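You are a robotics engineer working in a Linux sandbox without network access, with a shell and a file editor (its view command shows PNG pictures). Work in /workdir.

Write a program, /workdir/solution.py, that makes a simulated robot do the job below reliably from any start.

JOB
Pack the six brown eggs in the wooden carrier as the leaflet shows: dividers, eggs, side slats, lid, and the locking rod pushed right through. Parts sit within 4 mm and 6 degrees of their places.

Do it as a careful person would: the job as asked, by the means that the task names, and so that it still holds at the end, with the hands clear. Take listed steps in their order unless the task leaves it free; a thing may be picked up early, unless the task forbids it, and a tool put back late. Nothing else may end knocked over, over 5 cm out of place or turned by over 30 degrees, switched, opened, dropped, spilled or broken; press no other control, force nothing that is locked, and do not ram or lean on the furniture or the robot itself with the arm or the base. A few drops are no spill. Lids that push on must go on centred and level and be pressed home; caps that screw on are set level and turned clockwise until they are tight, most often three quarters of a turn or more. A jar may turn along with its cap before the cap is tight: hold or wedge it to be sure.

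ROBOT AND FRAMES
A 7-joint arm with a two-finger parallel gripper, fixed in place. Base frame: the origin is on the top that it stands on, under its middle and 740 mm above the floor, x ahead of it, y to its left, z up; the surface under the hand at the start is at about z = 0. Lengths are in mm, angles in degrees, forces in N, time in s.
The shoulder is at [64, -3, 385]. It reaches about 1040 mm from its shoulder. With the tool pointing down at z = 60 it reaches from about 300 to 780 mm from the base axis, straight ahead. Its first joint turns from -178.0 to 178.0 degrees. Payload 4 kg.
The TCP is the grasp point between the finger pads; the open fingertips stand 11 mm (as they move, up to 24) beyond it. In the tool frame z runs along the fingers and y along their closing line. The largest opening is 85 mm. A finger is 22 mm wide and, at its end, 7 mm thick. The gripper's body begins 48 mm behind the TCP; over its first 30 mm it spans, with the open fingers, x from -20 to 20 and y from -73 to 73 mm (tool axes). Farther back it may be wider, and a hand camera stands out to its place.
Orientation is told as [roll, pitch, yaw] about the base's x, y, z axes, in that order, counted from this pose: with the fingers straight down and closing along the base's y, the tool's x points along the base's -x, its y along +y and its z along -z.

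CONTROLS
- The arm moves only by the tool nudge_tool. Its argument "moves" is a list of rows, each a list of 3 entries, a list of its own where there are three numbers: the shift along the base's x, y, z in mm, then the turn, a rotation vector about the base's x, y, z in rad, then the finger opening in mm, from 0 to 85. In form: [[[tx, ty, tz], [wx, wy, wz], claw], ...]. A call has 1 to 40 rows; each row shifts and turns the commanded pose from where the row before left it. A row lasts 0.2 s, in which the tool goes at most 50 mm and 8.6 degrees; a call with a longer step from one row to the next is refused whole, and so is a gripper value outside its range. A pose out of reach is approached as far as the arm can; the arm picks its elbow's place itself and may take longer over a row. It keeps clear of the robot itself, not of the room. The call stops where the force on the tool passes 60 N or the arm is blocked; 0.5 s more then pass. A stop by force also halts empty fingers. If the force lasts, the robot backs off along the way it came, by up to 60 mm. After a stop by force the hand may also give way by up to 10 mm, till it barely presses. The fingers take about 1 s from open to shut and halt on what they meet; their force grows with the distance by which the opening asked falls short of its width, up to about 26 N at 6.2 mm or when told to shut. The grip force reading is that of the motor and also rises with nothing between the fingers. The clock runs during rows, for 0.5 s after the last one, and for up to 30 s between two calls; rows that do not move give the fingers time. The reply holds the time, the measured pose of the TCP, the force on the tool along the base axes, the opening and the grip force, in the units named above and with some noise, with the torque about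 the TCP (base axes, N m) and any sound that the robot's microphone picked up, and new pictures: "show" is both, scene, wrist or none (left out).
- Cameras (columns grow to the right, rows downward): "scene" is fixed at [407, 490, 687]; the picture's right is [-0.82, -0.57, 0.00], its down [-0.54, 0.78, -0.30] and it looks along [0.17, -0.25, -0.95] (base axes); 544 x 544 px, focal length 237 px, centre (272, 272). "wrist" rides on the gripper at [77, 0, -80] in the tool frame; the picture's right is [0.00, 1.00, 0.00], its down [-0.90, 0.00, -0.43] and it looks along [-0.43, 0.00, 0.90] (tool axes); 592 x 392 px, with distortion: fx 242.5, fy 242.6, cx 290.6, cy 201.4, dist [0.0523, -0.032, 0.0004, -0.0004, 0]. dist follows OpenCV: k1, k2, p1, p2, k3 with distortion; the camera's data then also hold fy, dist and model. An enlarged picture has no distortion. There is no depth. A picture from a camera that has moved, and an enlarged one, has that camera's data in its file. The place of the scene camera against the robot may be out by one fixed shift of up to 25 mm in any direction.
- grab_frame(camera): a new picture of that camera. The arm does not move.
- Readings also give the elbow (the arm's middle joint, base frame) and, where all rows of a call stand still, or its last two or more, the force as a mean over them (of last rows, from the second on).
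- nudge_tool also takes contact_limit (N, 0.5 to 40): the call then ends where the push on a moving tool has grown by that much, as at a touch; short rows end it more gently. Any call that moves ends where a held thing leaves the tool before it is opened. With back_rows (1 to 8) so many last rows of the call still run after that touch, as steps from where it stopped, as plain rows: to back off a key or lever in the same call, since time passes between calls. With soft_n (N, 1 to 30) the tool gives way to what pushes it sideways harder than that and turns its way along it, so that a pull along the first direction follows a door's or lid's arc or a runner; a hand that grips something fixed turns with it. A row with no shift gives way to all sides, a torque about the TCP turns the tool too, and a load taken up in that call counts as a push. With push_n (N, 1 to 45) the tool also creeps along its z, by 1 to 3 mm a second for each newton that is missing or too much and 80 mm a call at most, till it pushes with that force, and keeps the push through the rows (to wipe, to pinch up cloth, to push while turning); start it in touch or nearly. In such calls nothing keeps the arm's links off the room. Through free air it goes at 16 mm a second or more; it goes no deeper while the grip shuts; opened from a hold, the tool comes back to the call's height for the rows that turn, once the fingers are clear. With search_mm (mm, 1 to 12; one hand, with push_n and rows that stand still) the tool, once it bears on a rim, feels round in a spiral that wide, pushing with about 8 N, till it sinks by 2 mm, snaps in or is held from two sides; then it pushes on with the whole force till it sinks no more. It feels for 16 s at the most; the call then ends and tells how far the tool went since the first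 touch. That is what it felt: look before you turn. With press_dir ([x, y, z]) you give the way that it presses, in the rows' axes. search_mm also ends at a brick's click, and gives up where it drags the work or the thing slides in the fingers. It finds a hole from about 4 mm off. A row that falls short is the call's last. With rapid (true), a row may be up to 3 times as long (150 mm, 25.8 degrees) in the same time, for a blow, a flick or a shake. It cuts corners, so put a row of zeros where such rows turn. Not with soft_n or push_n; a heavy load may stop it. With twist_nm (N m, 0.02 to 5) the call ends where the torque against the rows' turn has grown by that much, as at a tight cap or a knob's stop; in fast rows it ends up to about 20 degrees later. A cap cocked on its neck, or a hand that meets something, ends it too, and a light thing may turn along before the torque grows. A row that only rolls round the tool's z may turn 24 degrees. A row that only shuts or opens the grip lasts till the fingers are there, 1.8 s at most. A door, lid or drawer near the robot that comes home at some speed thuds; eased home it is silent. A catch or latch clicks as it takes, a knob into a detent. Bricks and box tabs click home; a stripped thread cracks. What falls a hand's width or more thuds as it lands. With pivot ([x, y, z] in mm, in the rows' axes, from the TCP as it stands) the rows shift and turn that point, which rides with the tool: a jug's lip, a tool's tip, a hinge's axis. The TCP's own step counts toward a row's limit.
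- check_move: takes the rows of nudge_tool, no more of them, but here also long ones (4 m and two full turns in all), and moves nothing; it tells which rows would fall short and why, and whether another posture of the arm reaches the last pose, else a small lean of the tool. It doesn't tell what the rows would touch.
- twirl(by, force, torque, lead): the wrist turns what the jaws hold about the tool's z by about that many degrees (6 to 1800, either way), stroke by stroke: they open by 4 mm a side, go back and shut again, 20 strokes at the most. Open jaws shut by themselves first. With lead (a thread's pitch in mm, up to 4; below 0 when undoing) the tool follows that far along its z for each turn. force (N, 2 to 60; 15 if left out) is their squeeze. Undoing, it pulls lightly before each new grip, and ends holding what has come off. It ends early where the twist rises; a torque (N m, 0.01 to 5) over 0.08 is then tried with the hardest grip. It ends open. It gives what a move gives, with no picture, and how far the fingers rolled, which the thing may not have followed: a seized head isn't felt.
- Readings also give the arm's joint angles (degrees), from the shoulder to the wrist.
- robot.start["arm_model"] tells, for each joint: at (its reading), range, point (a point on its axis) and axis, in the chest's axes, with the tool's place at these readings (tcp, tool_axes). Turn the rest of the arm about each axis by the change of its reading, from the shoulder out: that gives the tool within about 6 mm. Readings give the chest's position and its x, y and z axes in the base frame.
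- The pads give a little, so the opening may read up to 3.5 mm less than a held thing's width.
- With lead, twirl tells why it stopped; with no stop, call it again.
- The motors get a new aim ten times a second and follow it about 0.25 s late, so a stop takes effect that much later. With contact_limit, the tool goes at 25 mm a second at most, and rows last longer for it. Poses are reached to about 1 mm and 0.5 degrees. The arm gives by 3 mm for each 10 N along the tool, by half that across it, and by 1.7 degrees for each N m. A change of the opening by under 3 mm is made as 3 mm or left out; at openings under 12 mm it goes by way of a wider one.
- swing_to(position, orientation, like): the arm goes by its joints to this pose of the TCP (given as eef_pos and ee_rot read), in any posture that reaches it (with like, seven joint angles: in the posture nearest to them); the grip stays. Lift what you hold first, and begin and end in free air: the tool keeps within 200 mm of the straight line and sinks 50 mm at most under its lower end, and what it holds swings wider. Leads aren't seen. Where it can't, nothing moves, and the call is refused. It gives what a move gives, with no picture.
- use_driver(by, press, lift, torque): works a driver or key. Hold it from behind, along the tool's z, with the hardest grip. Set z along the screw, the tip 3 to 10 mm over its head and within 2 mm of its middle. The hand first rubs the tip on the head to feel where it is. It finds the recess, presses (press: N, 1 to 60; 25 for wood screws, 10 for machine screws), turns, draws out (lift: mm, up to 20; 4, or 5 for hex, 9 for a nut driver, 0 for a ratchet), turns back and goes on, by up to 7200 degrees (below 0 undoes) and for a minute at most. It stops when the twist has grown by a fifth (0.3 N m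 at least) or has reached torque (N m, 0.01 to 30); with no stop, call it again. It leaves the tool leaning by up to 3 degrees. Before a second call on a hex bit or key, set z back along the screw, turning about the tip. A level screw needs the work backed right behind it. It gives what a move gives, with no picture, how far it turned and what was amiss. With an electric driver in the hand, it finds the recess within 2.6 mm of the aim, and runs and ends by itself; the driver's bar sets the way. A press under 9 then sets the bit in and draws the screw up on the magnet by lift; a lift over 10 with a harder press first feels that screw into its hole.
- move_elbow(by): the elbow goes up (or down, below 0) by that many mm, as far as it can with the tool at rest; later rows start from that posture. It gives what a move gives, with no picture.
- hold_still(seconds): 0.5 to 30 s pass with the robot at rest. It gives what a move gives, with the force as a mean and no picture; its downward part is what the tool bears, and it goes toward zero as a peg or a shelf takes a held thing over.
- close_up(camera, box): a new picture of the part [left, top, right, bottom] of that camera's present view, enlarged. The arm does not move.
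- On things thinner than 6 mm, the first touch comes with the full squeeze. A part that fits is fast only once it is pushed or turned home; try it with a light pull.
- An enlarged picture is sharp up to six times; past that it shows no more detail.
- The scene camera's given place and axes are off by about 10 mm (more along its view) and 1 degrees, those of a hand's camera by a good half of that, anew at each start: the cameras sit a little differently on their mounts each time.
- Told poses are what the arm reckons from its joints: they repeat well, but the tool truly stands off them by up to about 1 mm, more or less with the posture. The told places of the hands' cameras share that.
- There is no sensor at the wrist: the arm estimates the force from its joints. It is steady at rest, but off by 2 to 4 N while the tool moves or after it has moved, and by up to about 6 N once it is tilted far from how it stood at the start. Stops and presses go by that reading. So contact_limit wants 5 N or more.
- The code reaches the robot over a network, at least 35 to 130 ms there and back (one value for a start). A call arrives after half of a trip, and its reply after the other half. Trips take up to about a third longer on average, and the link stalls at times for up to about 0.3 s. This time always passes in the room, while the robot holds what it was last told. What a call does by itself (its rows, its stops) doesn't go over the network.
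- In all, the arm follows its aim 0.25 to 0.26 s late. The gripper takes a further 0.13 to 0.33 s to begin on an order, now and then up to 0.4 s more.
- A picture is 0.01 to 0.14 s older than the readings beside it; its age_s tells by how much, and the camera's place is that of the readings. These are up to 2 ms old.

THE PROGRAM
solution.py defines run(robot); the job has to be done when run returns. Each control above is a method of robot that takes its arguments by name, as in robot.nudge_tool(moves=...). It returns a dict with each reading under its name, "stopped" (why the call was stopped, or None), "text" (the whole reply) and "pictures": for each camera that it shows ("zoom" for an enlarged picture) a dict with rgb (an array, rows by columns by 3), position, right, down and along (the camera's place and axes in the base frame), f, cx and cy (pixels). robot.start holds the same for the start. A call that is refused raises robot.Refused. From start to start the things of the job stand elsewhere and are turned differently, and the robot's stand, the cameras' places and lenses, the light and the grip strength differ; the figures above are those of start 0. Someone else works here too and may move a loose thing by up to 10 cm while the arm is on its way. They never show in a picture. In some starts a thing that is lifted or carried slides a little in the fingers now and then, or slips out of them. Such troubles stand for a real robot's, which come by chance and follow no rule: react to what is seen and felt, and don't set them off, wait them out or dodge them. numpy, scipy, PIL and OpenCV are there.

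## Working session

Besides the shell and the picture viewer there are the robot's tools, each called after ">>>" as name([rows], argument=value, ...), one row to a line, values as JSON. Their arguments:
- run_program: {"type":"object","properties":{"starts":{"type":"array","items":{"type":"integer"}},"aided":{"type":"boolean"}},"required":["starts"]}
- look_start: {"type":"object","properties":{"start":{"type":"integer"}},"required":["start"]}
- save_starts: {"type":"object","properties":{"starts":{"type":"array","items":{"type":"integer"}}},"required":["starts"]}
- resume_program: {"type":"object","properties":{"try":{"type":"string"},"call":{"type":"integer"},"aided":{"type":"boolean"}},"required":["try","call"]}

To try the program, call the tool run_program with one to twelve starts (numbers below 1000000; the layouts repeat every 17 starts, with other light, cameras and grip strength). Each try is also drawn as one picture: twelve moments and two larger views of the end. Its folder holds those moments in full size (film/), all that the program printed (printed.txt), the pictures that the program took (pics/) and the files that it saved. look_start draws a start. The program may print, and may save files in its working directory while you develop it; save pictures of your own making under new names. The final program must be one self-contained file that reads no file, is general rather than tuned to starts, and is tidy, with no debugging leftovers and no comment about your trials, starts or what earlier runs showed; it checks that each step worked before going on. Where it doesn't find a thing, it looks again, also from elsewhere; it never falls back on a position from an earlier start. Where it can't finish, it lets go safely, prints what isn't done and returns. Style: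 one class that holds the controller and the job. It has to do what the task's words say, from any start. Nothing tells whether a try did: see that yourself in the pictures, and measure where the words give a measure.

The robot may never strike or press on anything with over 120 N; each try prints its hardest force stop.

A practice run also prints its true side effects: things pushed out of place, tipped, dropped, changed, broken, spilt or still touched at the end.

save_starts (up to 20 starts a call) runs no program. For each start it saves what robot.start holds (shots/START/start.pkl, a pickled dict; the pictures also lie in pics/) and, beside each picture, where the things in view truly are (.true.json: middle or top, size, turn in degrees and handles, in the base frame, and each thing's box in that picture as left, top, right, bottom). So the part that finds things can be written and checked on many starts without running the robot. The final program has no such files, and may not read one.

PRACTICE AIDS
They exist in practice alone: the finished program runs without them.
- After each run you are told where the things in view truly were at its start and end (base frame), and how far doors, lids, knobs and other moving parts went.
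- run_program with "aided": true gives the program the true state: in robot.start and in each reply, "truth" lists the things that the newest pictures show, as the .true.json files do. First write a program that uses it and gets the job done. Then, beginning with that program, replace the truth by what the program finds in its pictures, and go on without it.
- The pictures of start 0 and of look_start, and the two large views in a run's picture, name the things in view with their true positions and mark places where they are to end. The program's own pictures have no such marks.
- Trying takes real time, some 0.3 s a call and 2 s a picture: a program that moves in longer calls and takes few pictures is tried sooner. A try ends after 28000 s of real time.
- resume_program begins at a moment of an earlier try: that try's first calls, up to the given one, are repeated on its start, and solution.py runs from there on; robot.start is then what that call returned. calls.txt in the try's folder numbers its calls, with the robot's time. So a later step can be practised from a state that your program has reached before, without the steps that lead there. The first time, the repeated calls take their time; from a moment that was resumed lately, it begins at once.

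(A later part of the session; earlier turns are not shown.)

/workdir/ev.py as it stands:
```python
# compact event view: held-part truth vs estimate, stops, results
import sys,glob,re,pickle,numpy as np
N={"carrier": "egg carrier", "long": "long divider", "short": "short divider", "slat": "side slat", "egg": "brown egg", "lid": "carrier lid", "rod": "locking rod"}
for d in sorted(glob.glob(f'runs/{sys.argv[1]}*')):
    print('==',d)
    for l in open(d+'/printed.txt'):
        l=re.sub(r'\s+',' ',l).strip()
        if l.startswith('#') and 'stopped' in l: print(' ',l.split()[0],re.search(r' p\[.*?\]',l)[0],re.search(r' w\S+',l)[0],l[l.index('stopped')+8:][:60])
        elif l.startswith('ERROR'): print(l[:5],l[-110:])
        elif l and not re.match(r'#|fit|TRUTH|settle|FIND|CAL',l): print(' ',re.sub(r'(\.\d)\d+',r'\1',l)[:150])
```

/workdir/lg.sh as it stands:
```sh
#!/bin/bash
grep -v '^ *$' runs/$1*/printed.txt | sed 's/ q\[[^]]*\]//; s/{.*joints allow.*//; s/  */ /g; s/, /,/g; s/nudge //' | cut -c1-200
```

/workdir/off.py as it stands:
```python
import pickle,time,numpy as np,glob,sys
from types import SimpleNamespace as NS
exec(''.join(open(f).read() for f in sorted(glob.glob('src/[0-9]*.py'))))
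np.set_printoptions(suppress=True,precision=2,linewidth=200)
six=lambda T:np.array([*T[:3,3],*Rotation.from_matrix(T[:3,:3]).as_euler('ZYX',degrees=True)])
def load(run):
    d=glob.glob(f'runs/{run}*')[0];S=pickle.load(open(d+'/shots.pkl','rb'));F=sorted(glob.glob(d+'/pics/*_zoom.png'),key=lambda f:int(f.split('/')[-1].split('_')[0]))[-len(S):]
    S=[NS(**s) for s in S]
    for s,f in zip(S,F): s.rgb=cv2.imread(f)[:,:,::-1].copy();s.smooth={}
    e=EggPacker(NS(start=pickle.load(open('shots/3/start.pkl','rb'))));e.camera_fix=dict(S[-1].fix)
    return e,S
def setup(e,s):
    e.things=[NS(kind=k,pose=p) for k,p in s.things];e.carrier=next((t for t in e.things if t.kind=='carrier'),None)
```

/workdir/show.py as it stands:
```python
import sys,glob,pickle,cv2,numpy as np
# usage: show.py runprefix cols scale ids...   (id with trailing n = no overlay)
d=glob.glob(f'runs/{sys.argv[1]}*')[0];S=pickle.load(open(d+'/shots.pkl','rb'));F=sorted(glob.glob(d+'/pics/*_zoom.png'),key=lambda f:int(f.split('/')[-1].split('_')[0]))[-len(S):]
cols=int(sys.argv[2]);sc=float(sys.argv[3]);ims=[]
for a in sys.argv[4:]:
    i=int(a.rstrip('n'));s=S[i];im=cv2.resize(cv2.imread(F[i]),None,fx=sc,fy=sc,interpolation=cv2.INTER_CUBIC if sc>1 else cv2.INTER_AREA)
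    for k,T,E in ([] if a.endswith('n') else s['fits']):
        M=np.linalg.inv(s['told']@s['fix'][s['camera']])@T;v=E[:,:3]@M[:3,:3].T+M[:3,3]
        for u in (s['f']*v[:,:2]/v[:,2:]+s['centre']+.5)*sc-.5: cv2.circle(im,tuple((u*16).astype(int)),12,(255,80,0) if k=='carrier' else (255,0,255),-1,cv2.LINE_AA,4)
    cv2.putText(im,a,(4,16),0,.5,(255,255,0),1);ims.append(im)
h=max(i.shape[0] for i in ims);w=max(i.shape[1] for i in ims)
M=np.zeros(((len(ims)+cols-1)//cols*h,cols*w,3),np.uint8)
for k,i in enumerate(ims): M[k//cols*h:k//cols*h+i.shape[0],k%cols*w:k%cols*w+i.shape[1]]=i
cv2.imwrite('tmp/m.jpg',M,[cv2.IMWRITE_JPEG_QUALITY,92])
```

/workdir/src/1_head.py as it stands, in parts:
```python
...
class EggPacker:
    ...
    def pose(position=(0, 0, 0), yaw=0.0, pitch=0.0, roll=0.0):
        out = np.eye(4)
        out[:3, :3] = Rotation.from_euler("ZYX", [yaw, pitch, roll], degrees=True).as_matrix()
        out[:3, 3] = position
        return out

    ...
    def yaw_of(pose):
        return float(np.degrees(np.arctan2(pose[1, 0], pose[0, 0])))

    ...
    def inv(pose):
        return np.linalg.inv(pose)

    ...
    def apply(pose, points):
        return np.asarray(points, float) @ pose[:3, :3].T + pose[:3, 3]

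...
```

View /workdir/tmp/m.jpg

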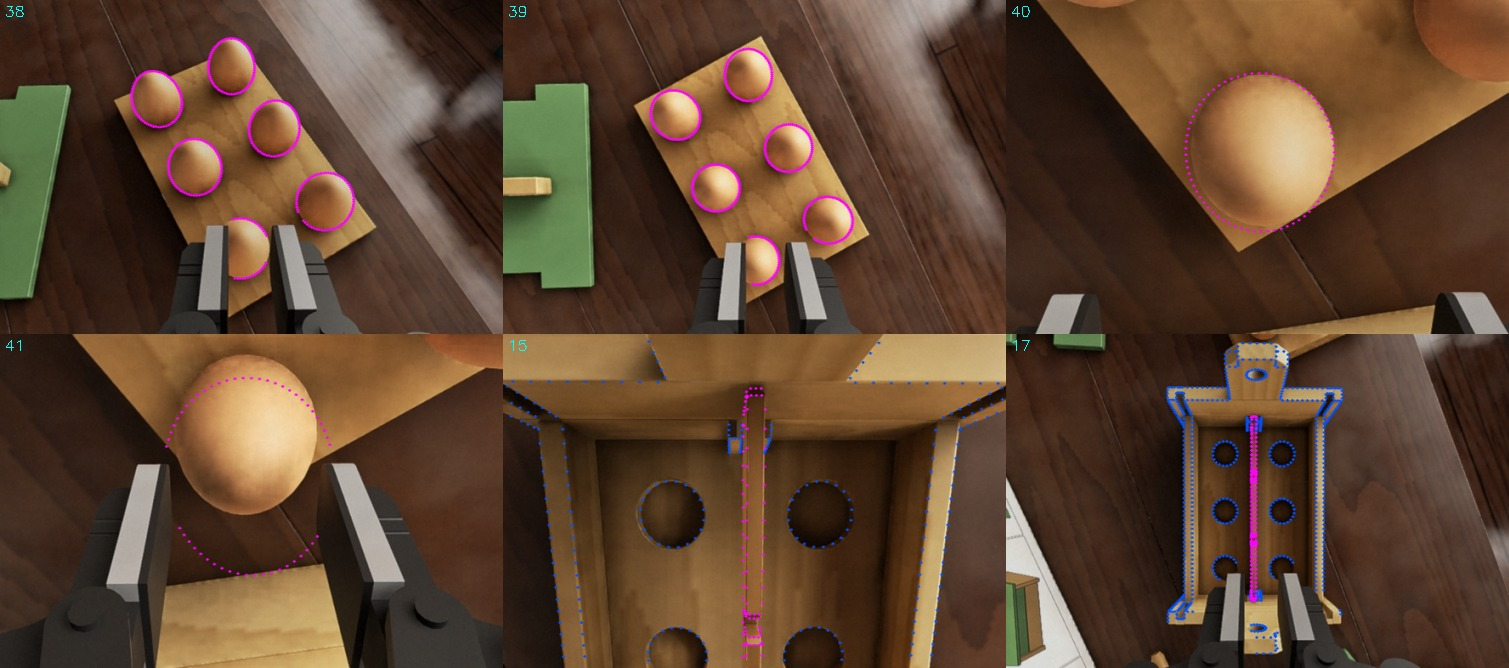

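```bash
cd /workdir && for s in 2 4 7; do echo == $s; ./lg.sh 008_start$s | sed -n '/FIND slat/,/FIND lid/p' | grep -E 'TRUTH side|hand|settle.*\],\[|RESULT' | sed 's/d\[[^]]*\] ->//' | cut -c1-140; done;  ./lg.sh 008_start8 | tail -4 | cut -c1-150; grep '^ #' runs/008_start8/printed.txt | tail -2 | grep -o 'q\[.*' | cut -c1-300
```

```text
== 2
 TRUTH side slat [323,-85,66] 70.0 0
 fit slat [78] sup 0.78  [323.3 -85.68 49.34 69.93 -0.02 0.2 ] hand [-10.1 -0.53 -40.64 -0.47 0.08 -0. ]
 TRUTH side slat [464,147,142] 40.0 0
 fit slat [79,80,81] sup 0.82  [464.97 146.45 127.91 40.05 0.87 -0.15] hand [ -9.29 -1.6 -38.09 -0.45 0.87 -0.15]
 TRUTH side slat [463,146,90] 40.0 1
 fit slat [82,83,84] sup 0.89  [463.6 145.36 74.83 39.69 -0.27 0.32] hand [ -9.56 -0.61 -39.08 -0.31 0.23 0.02]
 settle 4 [[-0.17,0.23,0.31],[-0.17,0.19,-0.05]]
 TRUTH side slat [464,146,80] 40.0 0
 fit slat [85,86,87] sup 0.90  [464.98 146.1 64.45 39.66 0.11 0.17] hand [ -8.56 -0.45 -39.04 -0.34 0.21 0.17]
 TRUTH side slat [465,146,56] 40.0 0
 fit slat [88,89,90] sup 0.89  [467.91 148.35 39.58 39.75 1.21 0.24] hand [ -5.59 -0.52 -39.91 -0.25 1.31 0.24]
RESULT slat [ 3.94 -0.04 -1.91 -0.05 1.14 -0.11]
 TRUTH side slat [286,-72,66] 70.0 0
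 fit slat [94] sup 0.86  [286.03 -73.1 49.78 70.15 -0.02 0.1 ] hand [ 20.6 -0.44 -35.2 -0.34 -16.02 0.09]
 TRUTH side slat [542,54,143] 40.0 0
 fit slat [95,96,97] sup 0.70  [544.1 54.73 131.49 39.48 -3.48 0.48] hand [ 21.77 -1.6 -29.62 -0.62 -19.58 0.27]
 TRUTH side slat [541,54,90] 41.0 1
 fit slat [98,99,100] sup 0.85  [542.85 54.1 77.27 39.86 -2.21 -0.14] hand [ 22.86 -1.15 -29.82 -0.87 -21.21 0.33]
 settle 1 [[-0.2,0.02,0.21],[-0.2,-0.11,0.06]]
 TRUTH side slat [540,53,80] 41.0 5
 fit slat [101,102,103] sup 0.85  [541.56 52.89 67.84 39.86 1.6 -0.13] hand [ 22.24 -0.96 -30.12 -0.72 -20.4 0.23]
 TRUTH side slat [540,53,72] 41.0 10
RESULT slat [-1.65 0.21 16.73 2.32 2.03 0.51]
== 4
 TRUTH side slat [302,-135,66] 71.0 0
 fit slat [78] sup 1.00  [ 301.47 -135.37 49.63 70.94 -0.02 0.1 ] hand [-11.51 0.38 -39.85 -0.16 0.08 -0. ]
 TRUTH side slat [454,169,142] 29.0 0
 fit slat [79,80,81] sup 0.95  [453.28 168.06 127.09 28.49 0.53 -0. ] hand [-11.8 -0.5 -38.39 -0.12 0.63 -0.2 ]
 TRUTH side slat [453,169,92] 28.0 1
 fit slat [82,83,84] sup 0.92  [453.3 169.25 76.88 27.93 -0.13 0.14] hand [-11.19 -0.48 -38.62 -0.27 0.36 -0.36]
 settle 1 [[0.11,-0.11,-0.74],[0.11,-0.08,-0.22]]
 TRUTH side slat [453,169,83] 28.0 3
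 fit slat [85,86,87] sup 0.79  [445.54 164.77 68.39 27.91 3.53 -0.01] hand [-19.39 -0.35 -37.04 -0.33 3.72 -0.51]
 TRUTH side slat [453,169,72] 28.0 11
RESULT slat [-5.82 1.05 15.96 -1.81 3.66 -0.34]
 TRUTH side slat [264,-123,66] 71.0 0
 fit slat [91] sup 0.96  [ 263.1 -123.22 49.59 70.74 -0.01 0.1 ] hand [-44.7 0.24 -28.46 0.02 15.89 0. ]
 TRUTH side slat [510,62,143] 28.0 0
 fit slat [92,93,94] sup 0.86  [510.29 62.05 127.14 27.92 0.39 -0.24] hand [-44.27 -0.23 -28.46 -0.19 16.39 -0.3 ]
 TRUTH side slat [510,63,95] 28.0 1
 fit slat [95,96,97] sup 0.84  [509.97 62.29 78.46 27.99 -0.16 -0.35] hand [-44.64 -0.45 -28.3 -0.25 16.54 -0.52]
 settle 5 [[0.28,-0.09,-0.34],[0.28,-0.25,0.14]]
 TRUTH side slat [511,64,82] 28.0 1
 fit slat [98,99,100] sup 0.89  [511.59 63.57 66.19 27.76 -0.95 -0.49] hand [-44.21 -0.57 -28.29 -0.48 15.75 -0.72]
 TRUTH side slat [511,64,58] 28.0 1
 fit slat [101,102,103] sup 0.80  [515.91 65.44 42.43 27.68 -1.11 -0.56] hand [-39.41 -0.88 -28.75 -0.57 15.59 -0.82]
 TRUTH side slat [512,64,56] 28.0 0
RESULT slat [ 4.49 0.73 0.76 0.07 -1.08 0.38]
== 7
 TRUTH side slat [309,-158,66] 49.0 0
 fit slat [78] sup 0.62  [ 308.47 -156.68 50.68 48.83 0. -0.2 ] hand [-13.5 0.81 -39.82 -0.37 0.01 -0. ]
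 TRUTH side slat [433,49,141] 73.0 0
 fit slat [79,80,81] sup 0.86  [432.78 55.58 129.79 72.32 -0.61 0.18] hand [ -8.77 1.98 -35.56 -0.58 -0.21 -0.03]
 TRUTH side slat [434,45,88] 73.0 0
 fit slat [82,83,84] sup 0.67  [432.77 53. 78.75 72.48 -0.19 -0.01] hand [ -6.78 2.71 -33.44 -0.42 -0.19 0.09]
 settle 11 [[-0.12,-0.23,-0.06],[-0.12,-0.12,-0.07]]
 TRUTH side slat [434,44,83] 73.0 4
 fit slat [85,86,87] sup 0.68  [433.02 52.36 75.03 72.31 3.27 -0.11] hand [ -4.79 3.6 -25. -0.58 2.77 -0. ]
 TRUTH side slat [435,44,73] 73.0 11
RESULT slat [-1.84 -2.98 17.06 -1.14 3.63 -0.75]
 TRUTH side slat [278,-132,66] 49.0 0
 fit slat [91] sup 0.55  [ 277.06 -131.08 50.64 49.12 0.03 0.1 ] hand [-13.91 0.85 -39.84 -0.18 0.53 -0. ]
 TRUTH side slat [548,14,143] 72.0 0
 fit slat [92,93,94] sup 0.85  [547.31 18.43 130.46 71.86 -1.15 0.21] hand [-11.24 1.96 -36.25 -0.24 -0.15 0.11]
 TRUTH side slat [549,13,88] 73.0 0
 fit slat [95,96,97] sup 0.71  [547.05 16.76 76.37 72.24 -0.39 0.4 ] hand [-11.71 2.26 -35.56 -0.36 -0.09 0.49]
 settle 8 [[-0.13,-0.1,-0.69],[-0.13,-0.05,0.1]]
 TRUTH side slat [549,13,79] 73.0 6
 fit slat [98,99,100] sup 0.65  [548.09 18.1 67.2 72.41 5.2 -0.04] hand [-10.64 2.17 -33.73 -0.13 4.9 0.66]
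 TRUTH side slat [549,12,72] 72.0 10
RESULT slat [-0.51 -0.36 15.77 1.48 5.65 0.56]
RESULT slat [ 0.82 -0.5 -0.56 0.01 -0.37 0.42]
FIND lid
 #302 t432.6 p[607.4,216.8,203.0] r[-4.6,21.1,155.6] F[-0.3,0.7,-0.7] M[-0.19,-0.19,-0.13] w14.1 g0.0 {'out of reach,approached as far as the arm can'
ERROR ).mean(0),heading,distance,tilt)) | ~~~~~~~~~~~^^^^^^^^^^^^^^^^^^^^^^^^^^^^^^^^^^^^^^^^^^^^^^^^^^^^^^^^^^^^^^^^^^^^^^^^^ | File "solution.py",li
q[47, 25, 55, 133, 114, -31, -96]  
q[68, 84, 104, 95, 91, -83, -175]  {'out of reach, approached as far as the arm can': 'row 13 (row 13: joint 7 at its end (1 is at the shoulder); short by 22.0 mm and 5.0 degrees)'}
```

```bash
cd /workdir && python3 show.py 008_start7 3 0.85 82 83 84 && cp tmp/m.jpg tmp/a.jpg && python3 show.py 008_start4 3 0.85 82 83 84 && python3 -c "
import cv2,numpy as np
cv2.imwrite('tmp/m.jpg',np.vstack([cv2.imread('tmp/a.jpg'),cv2.imread('tmp/m.jpg')]))"
```

```text
(no output)
```

View /workdir/tmp/m.jpg

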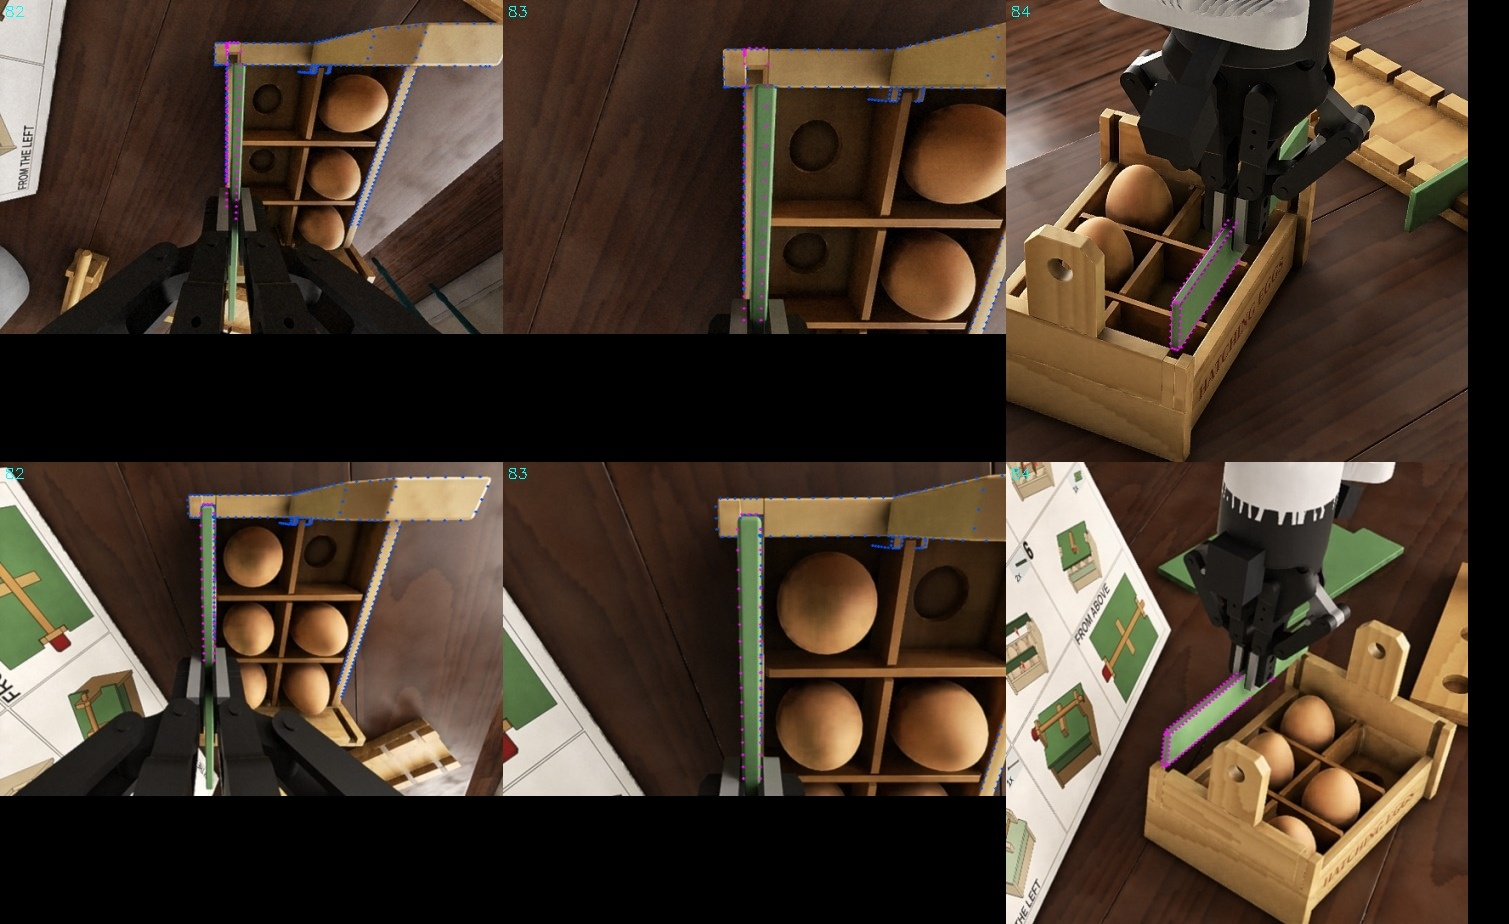

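```bash
cd /workdir
cat > h1.py <<'E'
from off import *
N={"carrier": "egg carrier", "long": "long divider", "short": "short divider", "slat": "side slat", "egg": "brown egg", "lid": "carrier lid", "rod": "locking rod"}
def cases(run,kinds):
    e,S=load(run)
    for i,s in enumerate(S):
        if s.camera=='scene' and s.held and s.held[0] in kinds and s.opening>1: yield e,S,i
def truth_err(e,s,kind,T):
    c=e.apply(T,e.shapes[kind].corners.mean(0));ts=[t for t in s.truth if t['name']==N[kind]]
    if not ts: return None
    t=min(ts,key=lambda t:np.linalg.norm(c-t['centre']));tl=min(t['tilt'],180-t['tilt'])
    return np.array([*((c-t['centre'])@e.pose(yaw=e.yaw_of(T))[:3,:3]),np.degrees(np.arccos(T[2,2])),tl]).round(1)
if __name__=='__main__':
  for st in (1,2,4,5,6,7,8,13):
    print(st,end=' ')
    for e,S,i in cases(f'008_start{st}/../008_start{st}' ,('long','short')):
        k,T,_=S[i].fits[-1];print(i,truth_err(e,S[i],k,T),end=' ')
    print()
E
sed -i "s|d=glob.glob(f'runs/{run}\*')\[0\]|d=sorted(glob.glob(f'runs/{run}*'))[0]|" off.py; sed -i "s|d=glob.glob(f'runs/{sys.argv\[1\]}\*')\[0\]|d=sorted(glob.glob(f'runs/{sys.argv[1]}*'))[0]|" show.py; sed -i 's|runs/$1\*/|runs/$1/|' lg.sh; python3 h1.py | sed 's/  */ /g'; nproc
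```

```text
1 13 [-0.7 1. 0.1 0.7 0. ] 16 [-0.1 0.6 0.4 0.6 0. ] 23 [-0.5 0. 0.3 0.2 0. ] 26 [ 0.1 -1.2 -0.2 0.5 1. ] 33 [ 0.4 -0.9 -0.2 0.2 0. ] 36 [-0.6 -0.9 -0.3 0.2 0. ] 
2 13 [ 0.6 -0. -0.3 0.3 1. ] 16 [ 1.1 -0.7 -0.2 1.7 0. ] 23 [0.4 0.8 0.5 0.3 0. ] 26 [ 1. -0.3 -0.3 0.4 0. ] 33 [ 1. 0.2 -0.3 0.3 0. ] 36 [ 1.1 0.7 -0.3 0.3 0. ] 
4 13 [ 0.1 -0.2 0.4 0.3 0. ] 16 [-0. -0. -0.3 0.6 0. ] 23 [ 0. -0.8 -0.1 0. 0. ] 26 [ 0.7 0. -0.4 0.4 0. ] 33 [ 0.8 -0.5 -0.2 0.4 0. ] 36 [ 1. -0.7 0.2 0.3 0. ] 
5 13 [0.6 0.7 0.7 0.2 1. ] 16 [ 0.2 0.7 -0.3 0.3 1. ] 
6 13 [-0.6 0. 0.3 0.2 0. ] 16 [-1. -0.2 0.2 0.2 0. ] 23 [ 0.2 -0.2 1.1 0.2 0. ] 26 [0.5 0.3 0.1 0.5 0. ] 33 [ 0.2 -0.6 0.6 0.3 0. ] 36 [ 0.5 -0.4 -0.1 0.1 0. ] 
7 13 [1.2 1.1 0. 0.9 0. ] 16 [1.3 0.3 0.2 0.5 1. ] 23 [-1.5 0.7 -0.2 0.6 0. ] 26 [-1.4 0.6 0.1 4.8 5. ] 33 [-0.5 0.9 0.2 3.4 4. ] 36 [-1. 1.4 0.4 0.3 1. ] 
8 13 [ 1. 0.2 -2. 0.2 0. ] 16 [ 0.2 0.6 -1.4 0.1 0. ] 23 [ 4.1 0. -4.5 16.7 0. ] 26 [ 2. -0.1 -1.1 1.2 17. ] 33 [-1.6 -0.2 6. 1.7 0. ] 36 [-2. 0.2 8.8 7.2 3. ] 
13 13 [ 0.7 -0.9 1.1 1.5 0. ] 16 [ 0.3 -0.1 -2.8 4.5 1. ] 23 [ 0.7 0.2 -0.9 0.3 0. ] 26 [ 1.5 -0.2 -0.6 0.6 0. ] 33 [ 2.4 57.1 49.3 0.1 0. ] 36 [ 1.7 57.9 -0.7 0.1 0. ] 
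2
```

```bash
cd /workdir && ./lg.sh 008_start2 | sed -n '/FIND egg/,$p' | sed -n '16,62p' | grep -E 'hand|TRUTH|RESULT|drop|p\[[0-9.]*,[0-9.]*,6' | sed 's/d\[[^]]*\] ->//' | cut -c1-130; ./lg.sh 008_start4 | sed -n '/FIND egg/,/RESULT/p' | grep -E 'hand|TRUTH|RESULT|drop|p\[[0-9.]*,[0-9.]*,6' | sed 's/d\[[^]]*\] ->//' | cut -c1-130; python3 show.py 008_start4 4 0.62 41 43 44 45
```

```text
 #133 t188.7 p[679.4,211.7,63.9] r[-0.1,0.2,-161.1] F[-0.8,2.6,-1.7] M[-0.19,-0.25,-0.04] w58.0 g0.1 
 #134 t190.5 p[679.2,212.0,64.2] r[0.1,0.0,-161.1] F[-1.5,2.2,-1.4] M[-0.16,-0.22,-0.05] w38.0 g12.2 
 fit egg [41] sup 0.98  [679.06 211.53 54.59 18.86 -0.24 -0.41] hand [ -1.04 -0.53 -29.71 -0.04 -0.14 -0.31]
 fit egg [42,43,44] sup 0.77  [477.61 41.69 78.39 39.36 0.53 0.02] hand [ -1.02 -0.62 -29.01 -0.05 0.53 -0.28]
 #141 t199.2 p[477.2,42.3,69.1] r[-0.1,0.0,-140.4] F[-1.0,1.1,-1.5] M[-0.05,-0.27,-0.02] w38.0 g12.4 
 #142 t200.4 p[477.7,42.4,69.4] r[-0.1,0.0,-140.4] F[-2.0,1.5,-2.1] M[-0.08,-0.37,-0.05] w38.0 g11.6 
 #143 t201.6 p[477.5,41.8,69.6] r[-0.1,0.0,-140.4] F[-1.2,1.9,-2.0] M[-0.18,-0.19,0.05] w38.0 g11.7 
 #144 t202.7 p[477.9,41.8,69.3] r[-0.1,0.0,-140.4] F[0.0,2.4,-1.1] M[-0.29,-0.09,-0.09] w38.0 g11.6 
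 #145 t204.1 p[477.7,41.9,62.5] r[-0.1,-0.1,-140.4] F[-0.3,1.9,0.4] M[-0.33,0.03,-0.08] w38.0 g11.7 
drop -1.2057149988844031
 #146 t205.7 p[478.1,42.5,61.6] r[-0.1,-0.1,-140.4] F[0.6,1.9,-1.4] M[-0.24,0.01,-0.01] w45.2 g0.0 
 TRUTH short divider [526,119,26] -50.0 180
 TRUTH brown egg [476,40,34] 63.0 11
RESULT egg [ -1.62 0.29 -0.26 -0.21 -11.06 1.98]
 #154 t217.5 p[729.4,156.0,64.4] r[-0.1,0.0,-167.0] F[-0.5,2.6,-0.7] M[-0.33,-0.16,0.01] w58.0 g0.0 
 #155 t219.2 p[729.5,156.0,64.5] r[-0.1,0.0,-167.0] F[-0.7,2.5,-1.0] M[-0.33,-0.15,0.03] w38.0 g12.0 
 TRUTH brown egg [729,155,58] 41.0 2
 fit egg [47] sup 0.92  [729.18 155.25 55.58 13.07 -0.15 -0.46] hand [ -1.23 -0.43 -30.02 0.07 -0.15 -0.56]
 TRUTH brown egg [441,86,80] 67.0 2
 fit egg [48,49,50] sup 0.93  [441.48 86.46 79.43 39.35 2.16 -0.43] hand [ -0.39 -0.87 -28.37 0.05 2.16 -0.63]
 #163 t229.4 p[440.8,86.2,69.8] r[-0.2,0.0,-140.8] F[-1.4,5.9,-1.1] M[-0.7,-0.3,0.04] w38.0 g11.7 
 #167 t234.0 p[440.2,86.4,62.8] r[-0.1,0.0,-140.7] F[-0.2,3.4,1.9] M[-0.66,-0.07,0.05] w38.0 g11.2 
 #117 t178.5 p[679.2,196.7,64.6] r[-0.1,0.1,-162.5] F[-0.2,-0.2,2.0] M[0.09,-0.03,0.08] w57.6 g0.1 
 #118 t180.8 p[679.1,197.2,64.9] r[-0.2,0.1,-162.5] F[-0.6,-0.2,1.6] M[0.14,-0.09,0.04] w38.0 g7.4 
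 TRUTH brown egg [680,197,57] 46.0 1
 fit egg [41] sup 0.96  [678.64 196.62 55.16 17.71 -0.15 -0.24] hand [ -0.67 -0.52 -29.63 0.21 -0.05 -0.44]
 TRUTH brown egg [445,63,81] 56.0 2
 fit egg [42,43,44] sup 0.91  [444.45 63.22 80.05 28.2 2.15 -0.25] hand [ -0.05 -0.41 -28.74 0.19 2.25 -0.45]
 #125 t189.7 p[444.3,62.6,69.5] r[-0.2,0.1,-152.1] F[-1.2,-0.1,0.6] M[0.2,-0.16,0.09] w38.0 g7.7 
 #126 t190.9 p[444.7,62.7,69.9] r[-0.2,0.1,-152.1] F[-1.1,1.5,-0.4] M[-0.02,-0.17,0.06] w38.0 g7.5 
 #127 t192.3 p[444.5,63.2,62.9] r[-0.1,0.1,-152.0] F[-0.6,-0.5,3.0] M[0.18,0.07,0.14] w38.0 g7.9 
drop -0.5452863585515075
 #128 t193.8 p[444.4,62.8,61.8] r[-0.1,0.1,-152.0] F[0.5,-0.1,0.2] M[0.23,0.11,0.16] w45.2 g0.1 
 TRUTH brown egg [443,62,34] 57.0 19
RESULT egg [-2.01 -0.09 0.37 -0.07 -4.22 1.92]
```

View /workdir/tmp/m.jpg

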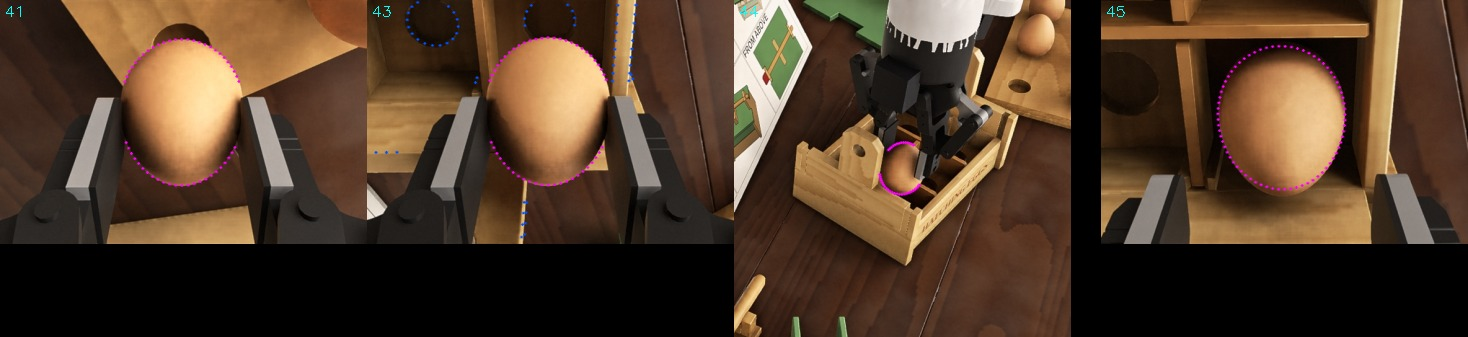

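```bash
cd /workdir && cat > eg.py <<'E'
import sys,glob,pickle,numpy as np
for d in sorted(glob.glob(f'runs/{sys.argv[1]}*')):
    S=pickle.load(open(d+'/shots.pkl','rb'));H={}
    for i,s in enumerate(S):
        C=next((p for k,p in s['things'] if k=='carrier'),None)
        for t in s['truth']:
            if t['name']=='brown egg' and C is not None:
                p=(np.linalg.inv(C)@[*t['centre'],1])[:3]
                if abs(p[0])<85 and abs(p[1])<57 and p[2]<40:
                    h=H.setdefault((round(p[0]/57.85),int(np.sign(p[1]))),[])
                    if not h or h[-1][1]!=t['tilt']: h.append([i,t['tilt'],i])
                    h[-1][2]=i
    print(d)
    for k,h in H.items(): print('  ',k,' '.join(f'{a}-{c}:{b}' for a,b,c in h))
E
python3 eg.py 008
```

```text
runs/008_start1
   (-1, -1) 45-48:5
   (0, -1) 48-48:126
runs/008_start13
   (-1, -1) 42-42:49
runs/008_start2
   (-1, -1) 45-50:11 51-62:18 63-114:19
   (-1, 1) 51-114:16
   (0, -1) 57-62:0 63-74:1 75-108:2 109-114:3
   (0, 1) 63-74:3 75-114:4
   (1, -1) 69-74:7 75-114:8
   (1, 1) 75-114:4
runs/008_start4
   (-1, -1) 45-108:19
   (-1, 1) 51-108:2
   (0, -1) 57-62:1 63-84:2 85-114:1
   (0, 1) 63-114:3
   (1, 1) 75-114:3
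runs/008_start5
runs/008_start6
   (-1, -1) 45-48:1
runs/008_start7
   (-1, -1) 45-84:3 85-108:4
   (0, -1) 57-108:4
   (1, -1) 69-108:5
runs/008_start8
```

```bash
cd /workdir && cat > g1.py <<'E'
from h1 import *
ims=[]
for st in (2,4,7,8):
    for e,S,i in list(cases(f'008_start{st}',('slat',)))[1:2]:
        a=S[i-1].rgb.astype(np.float32)
        g=(a[...,1]-a[...,0])/(a[...,1]+a[...,0]+20)
        ys,xs=np.where(cv2.GaussianBlur(g,(0,0),2)>0.05);y0=ys.min();x0=int(xs[ys<y0+10].mean())
        c=a[max(0,y0-40):,x0-45:x0+45][:110];gg=g[max(0,y0-40):,x0-45:x0+45][:110]
        ims.append(np.vstack([cv2.resize(c[...,::-1],(360,440),interpolation=cv2.INTER_CUBIC),cv2.resize(np.dstack([gg*500+128]*3),(360,440),interpolation=cv2.INTER_CUBIC)]))
        print(st,S[i-1].f,(g[y0+50,x0-20:x0+21:2]*100).round().astype(int))
cv2.imwrite('tmp/m.jpg',np.hstack(ims).clip(0,255).astype(np.uint8))
E
python3 g1.py
```

```text
2 454.5 [-17 -17 -16 -18 -17 -18 -17 -16 -18 -18 -17 -16 -16 -15 -18 -16 -16 -16 -17 -16 -16]
4 430.2 [-12 -12 -15   0  10  14  12  13  13  13  13  13  13  13  14  11   8   7  -6 -12 -14]
7 410.7 [-14 -13 -11  -2  10  13  13  12  13  12  13  12  13  13  13   8   6 -10 -13 -15 -14]
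8 406.9 [-15 -12   1   9  10  15  14  13  13  13  13  13  13  13  13  12   8   7   2 -17 -19]
```

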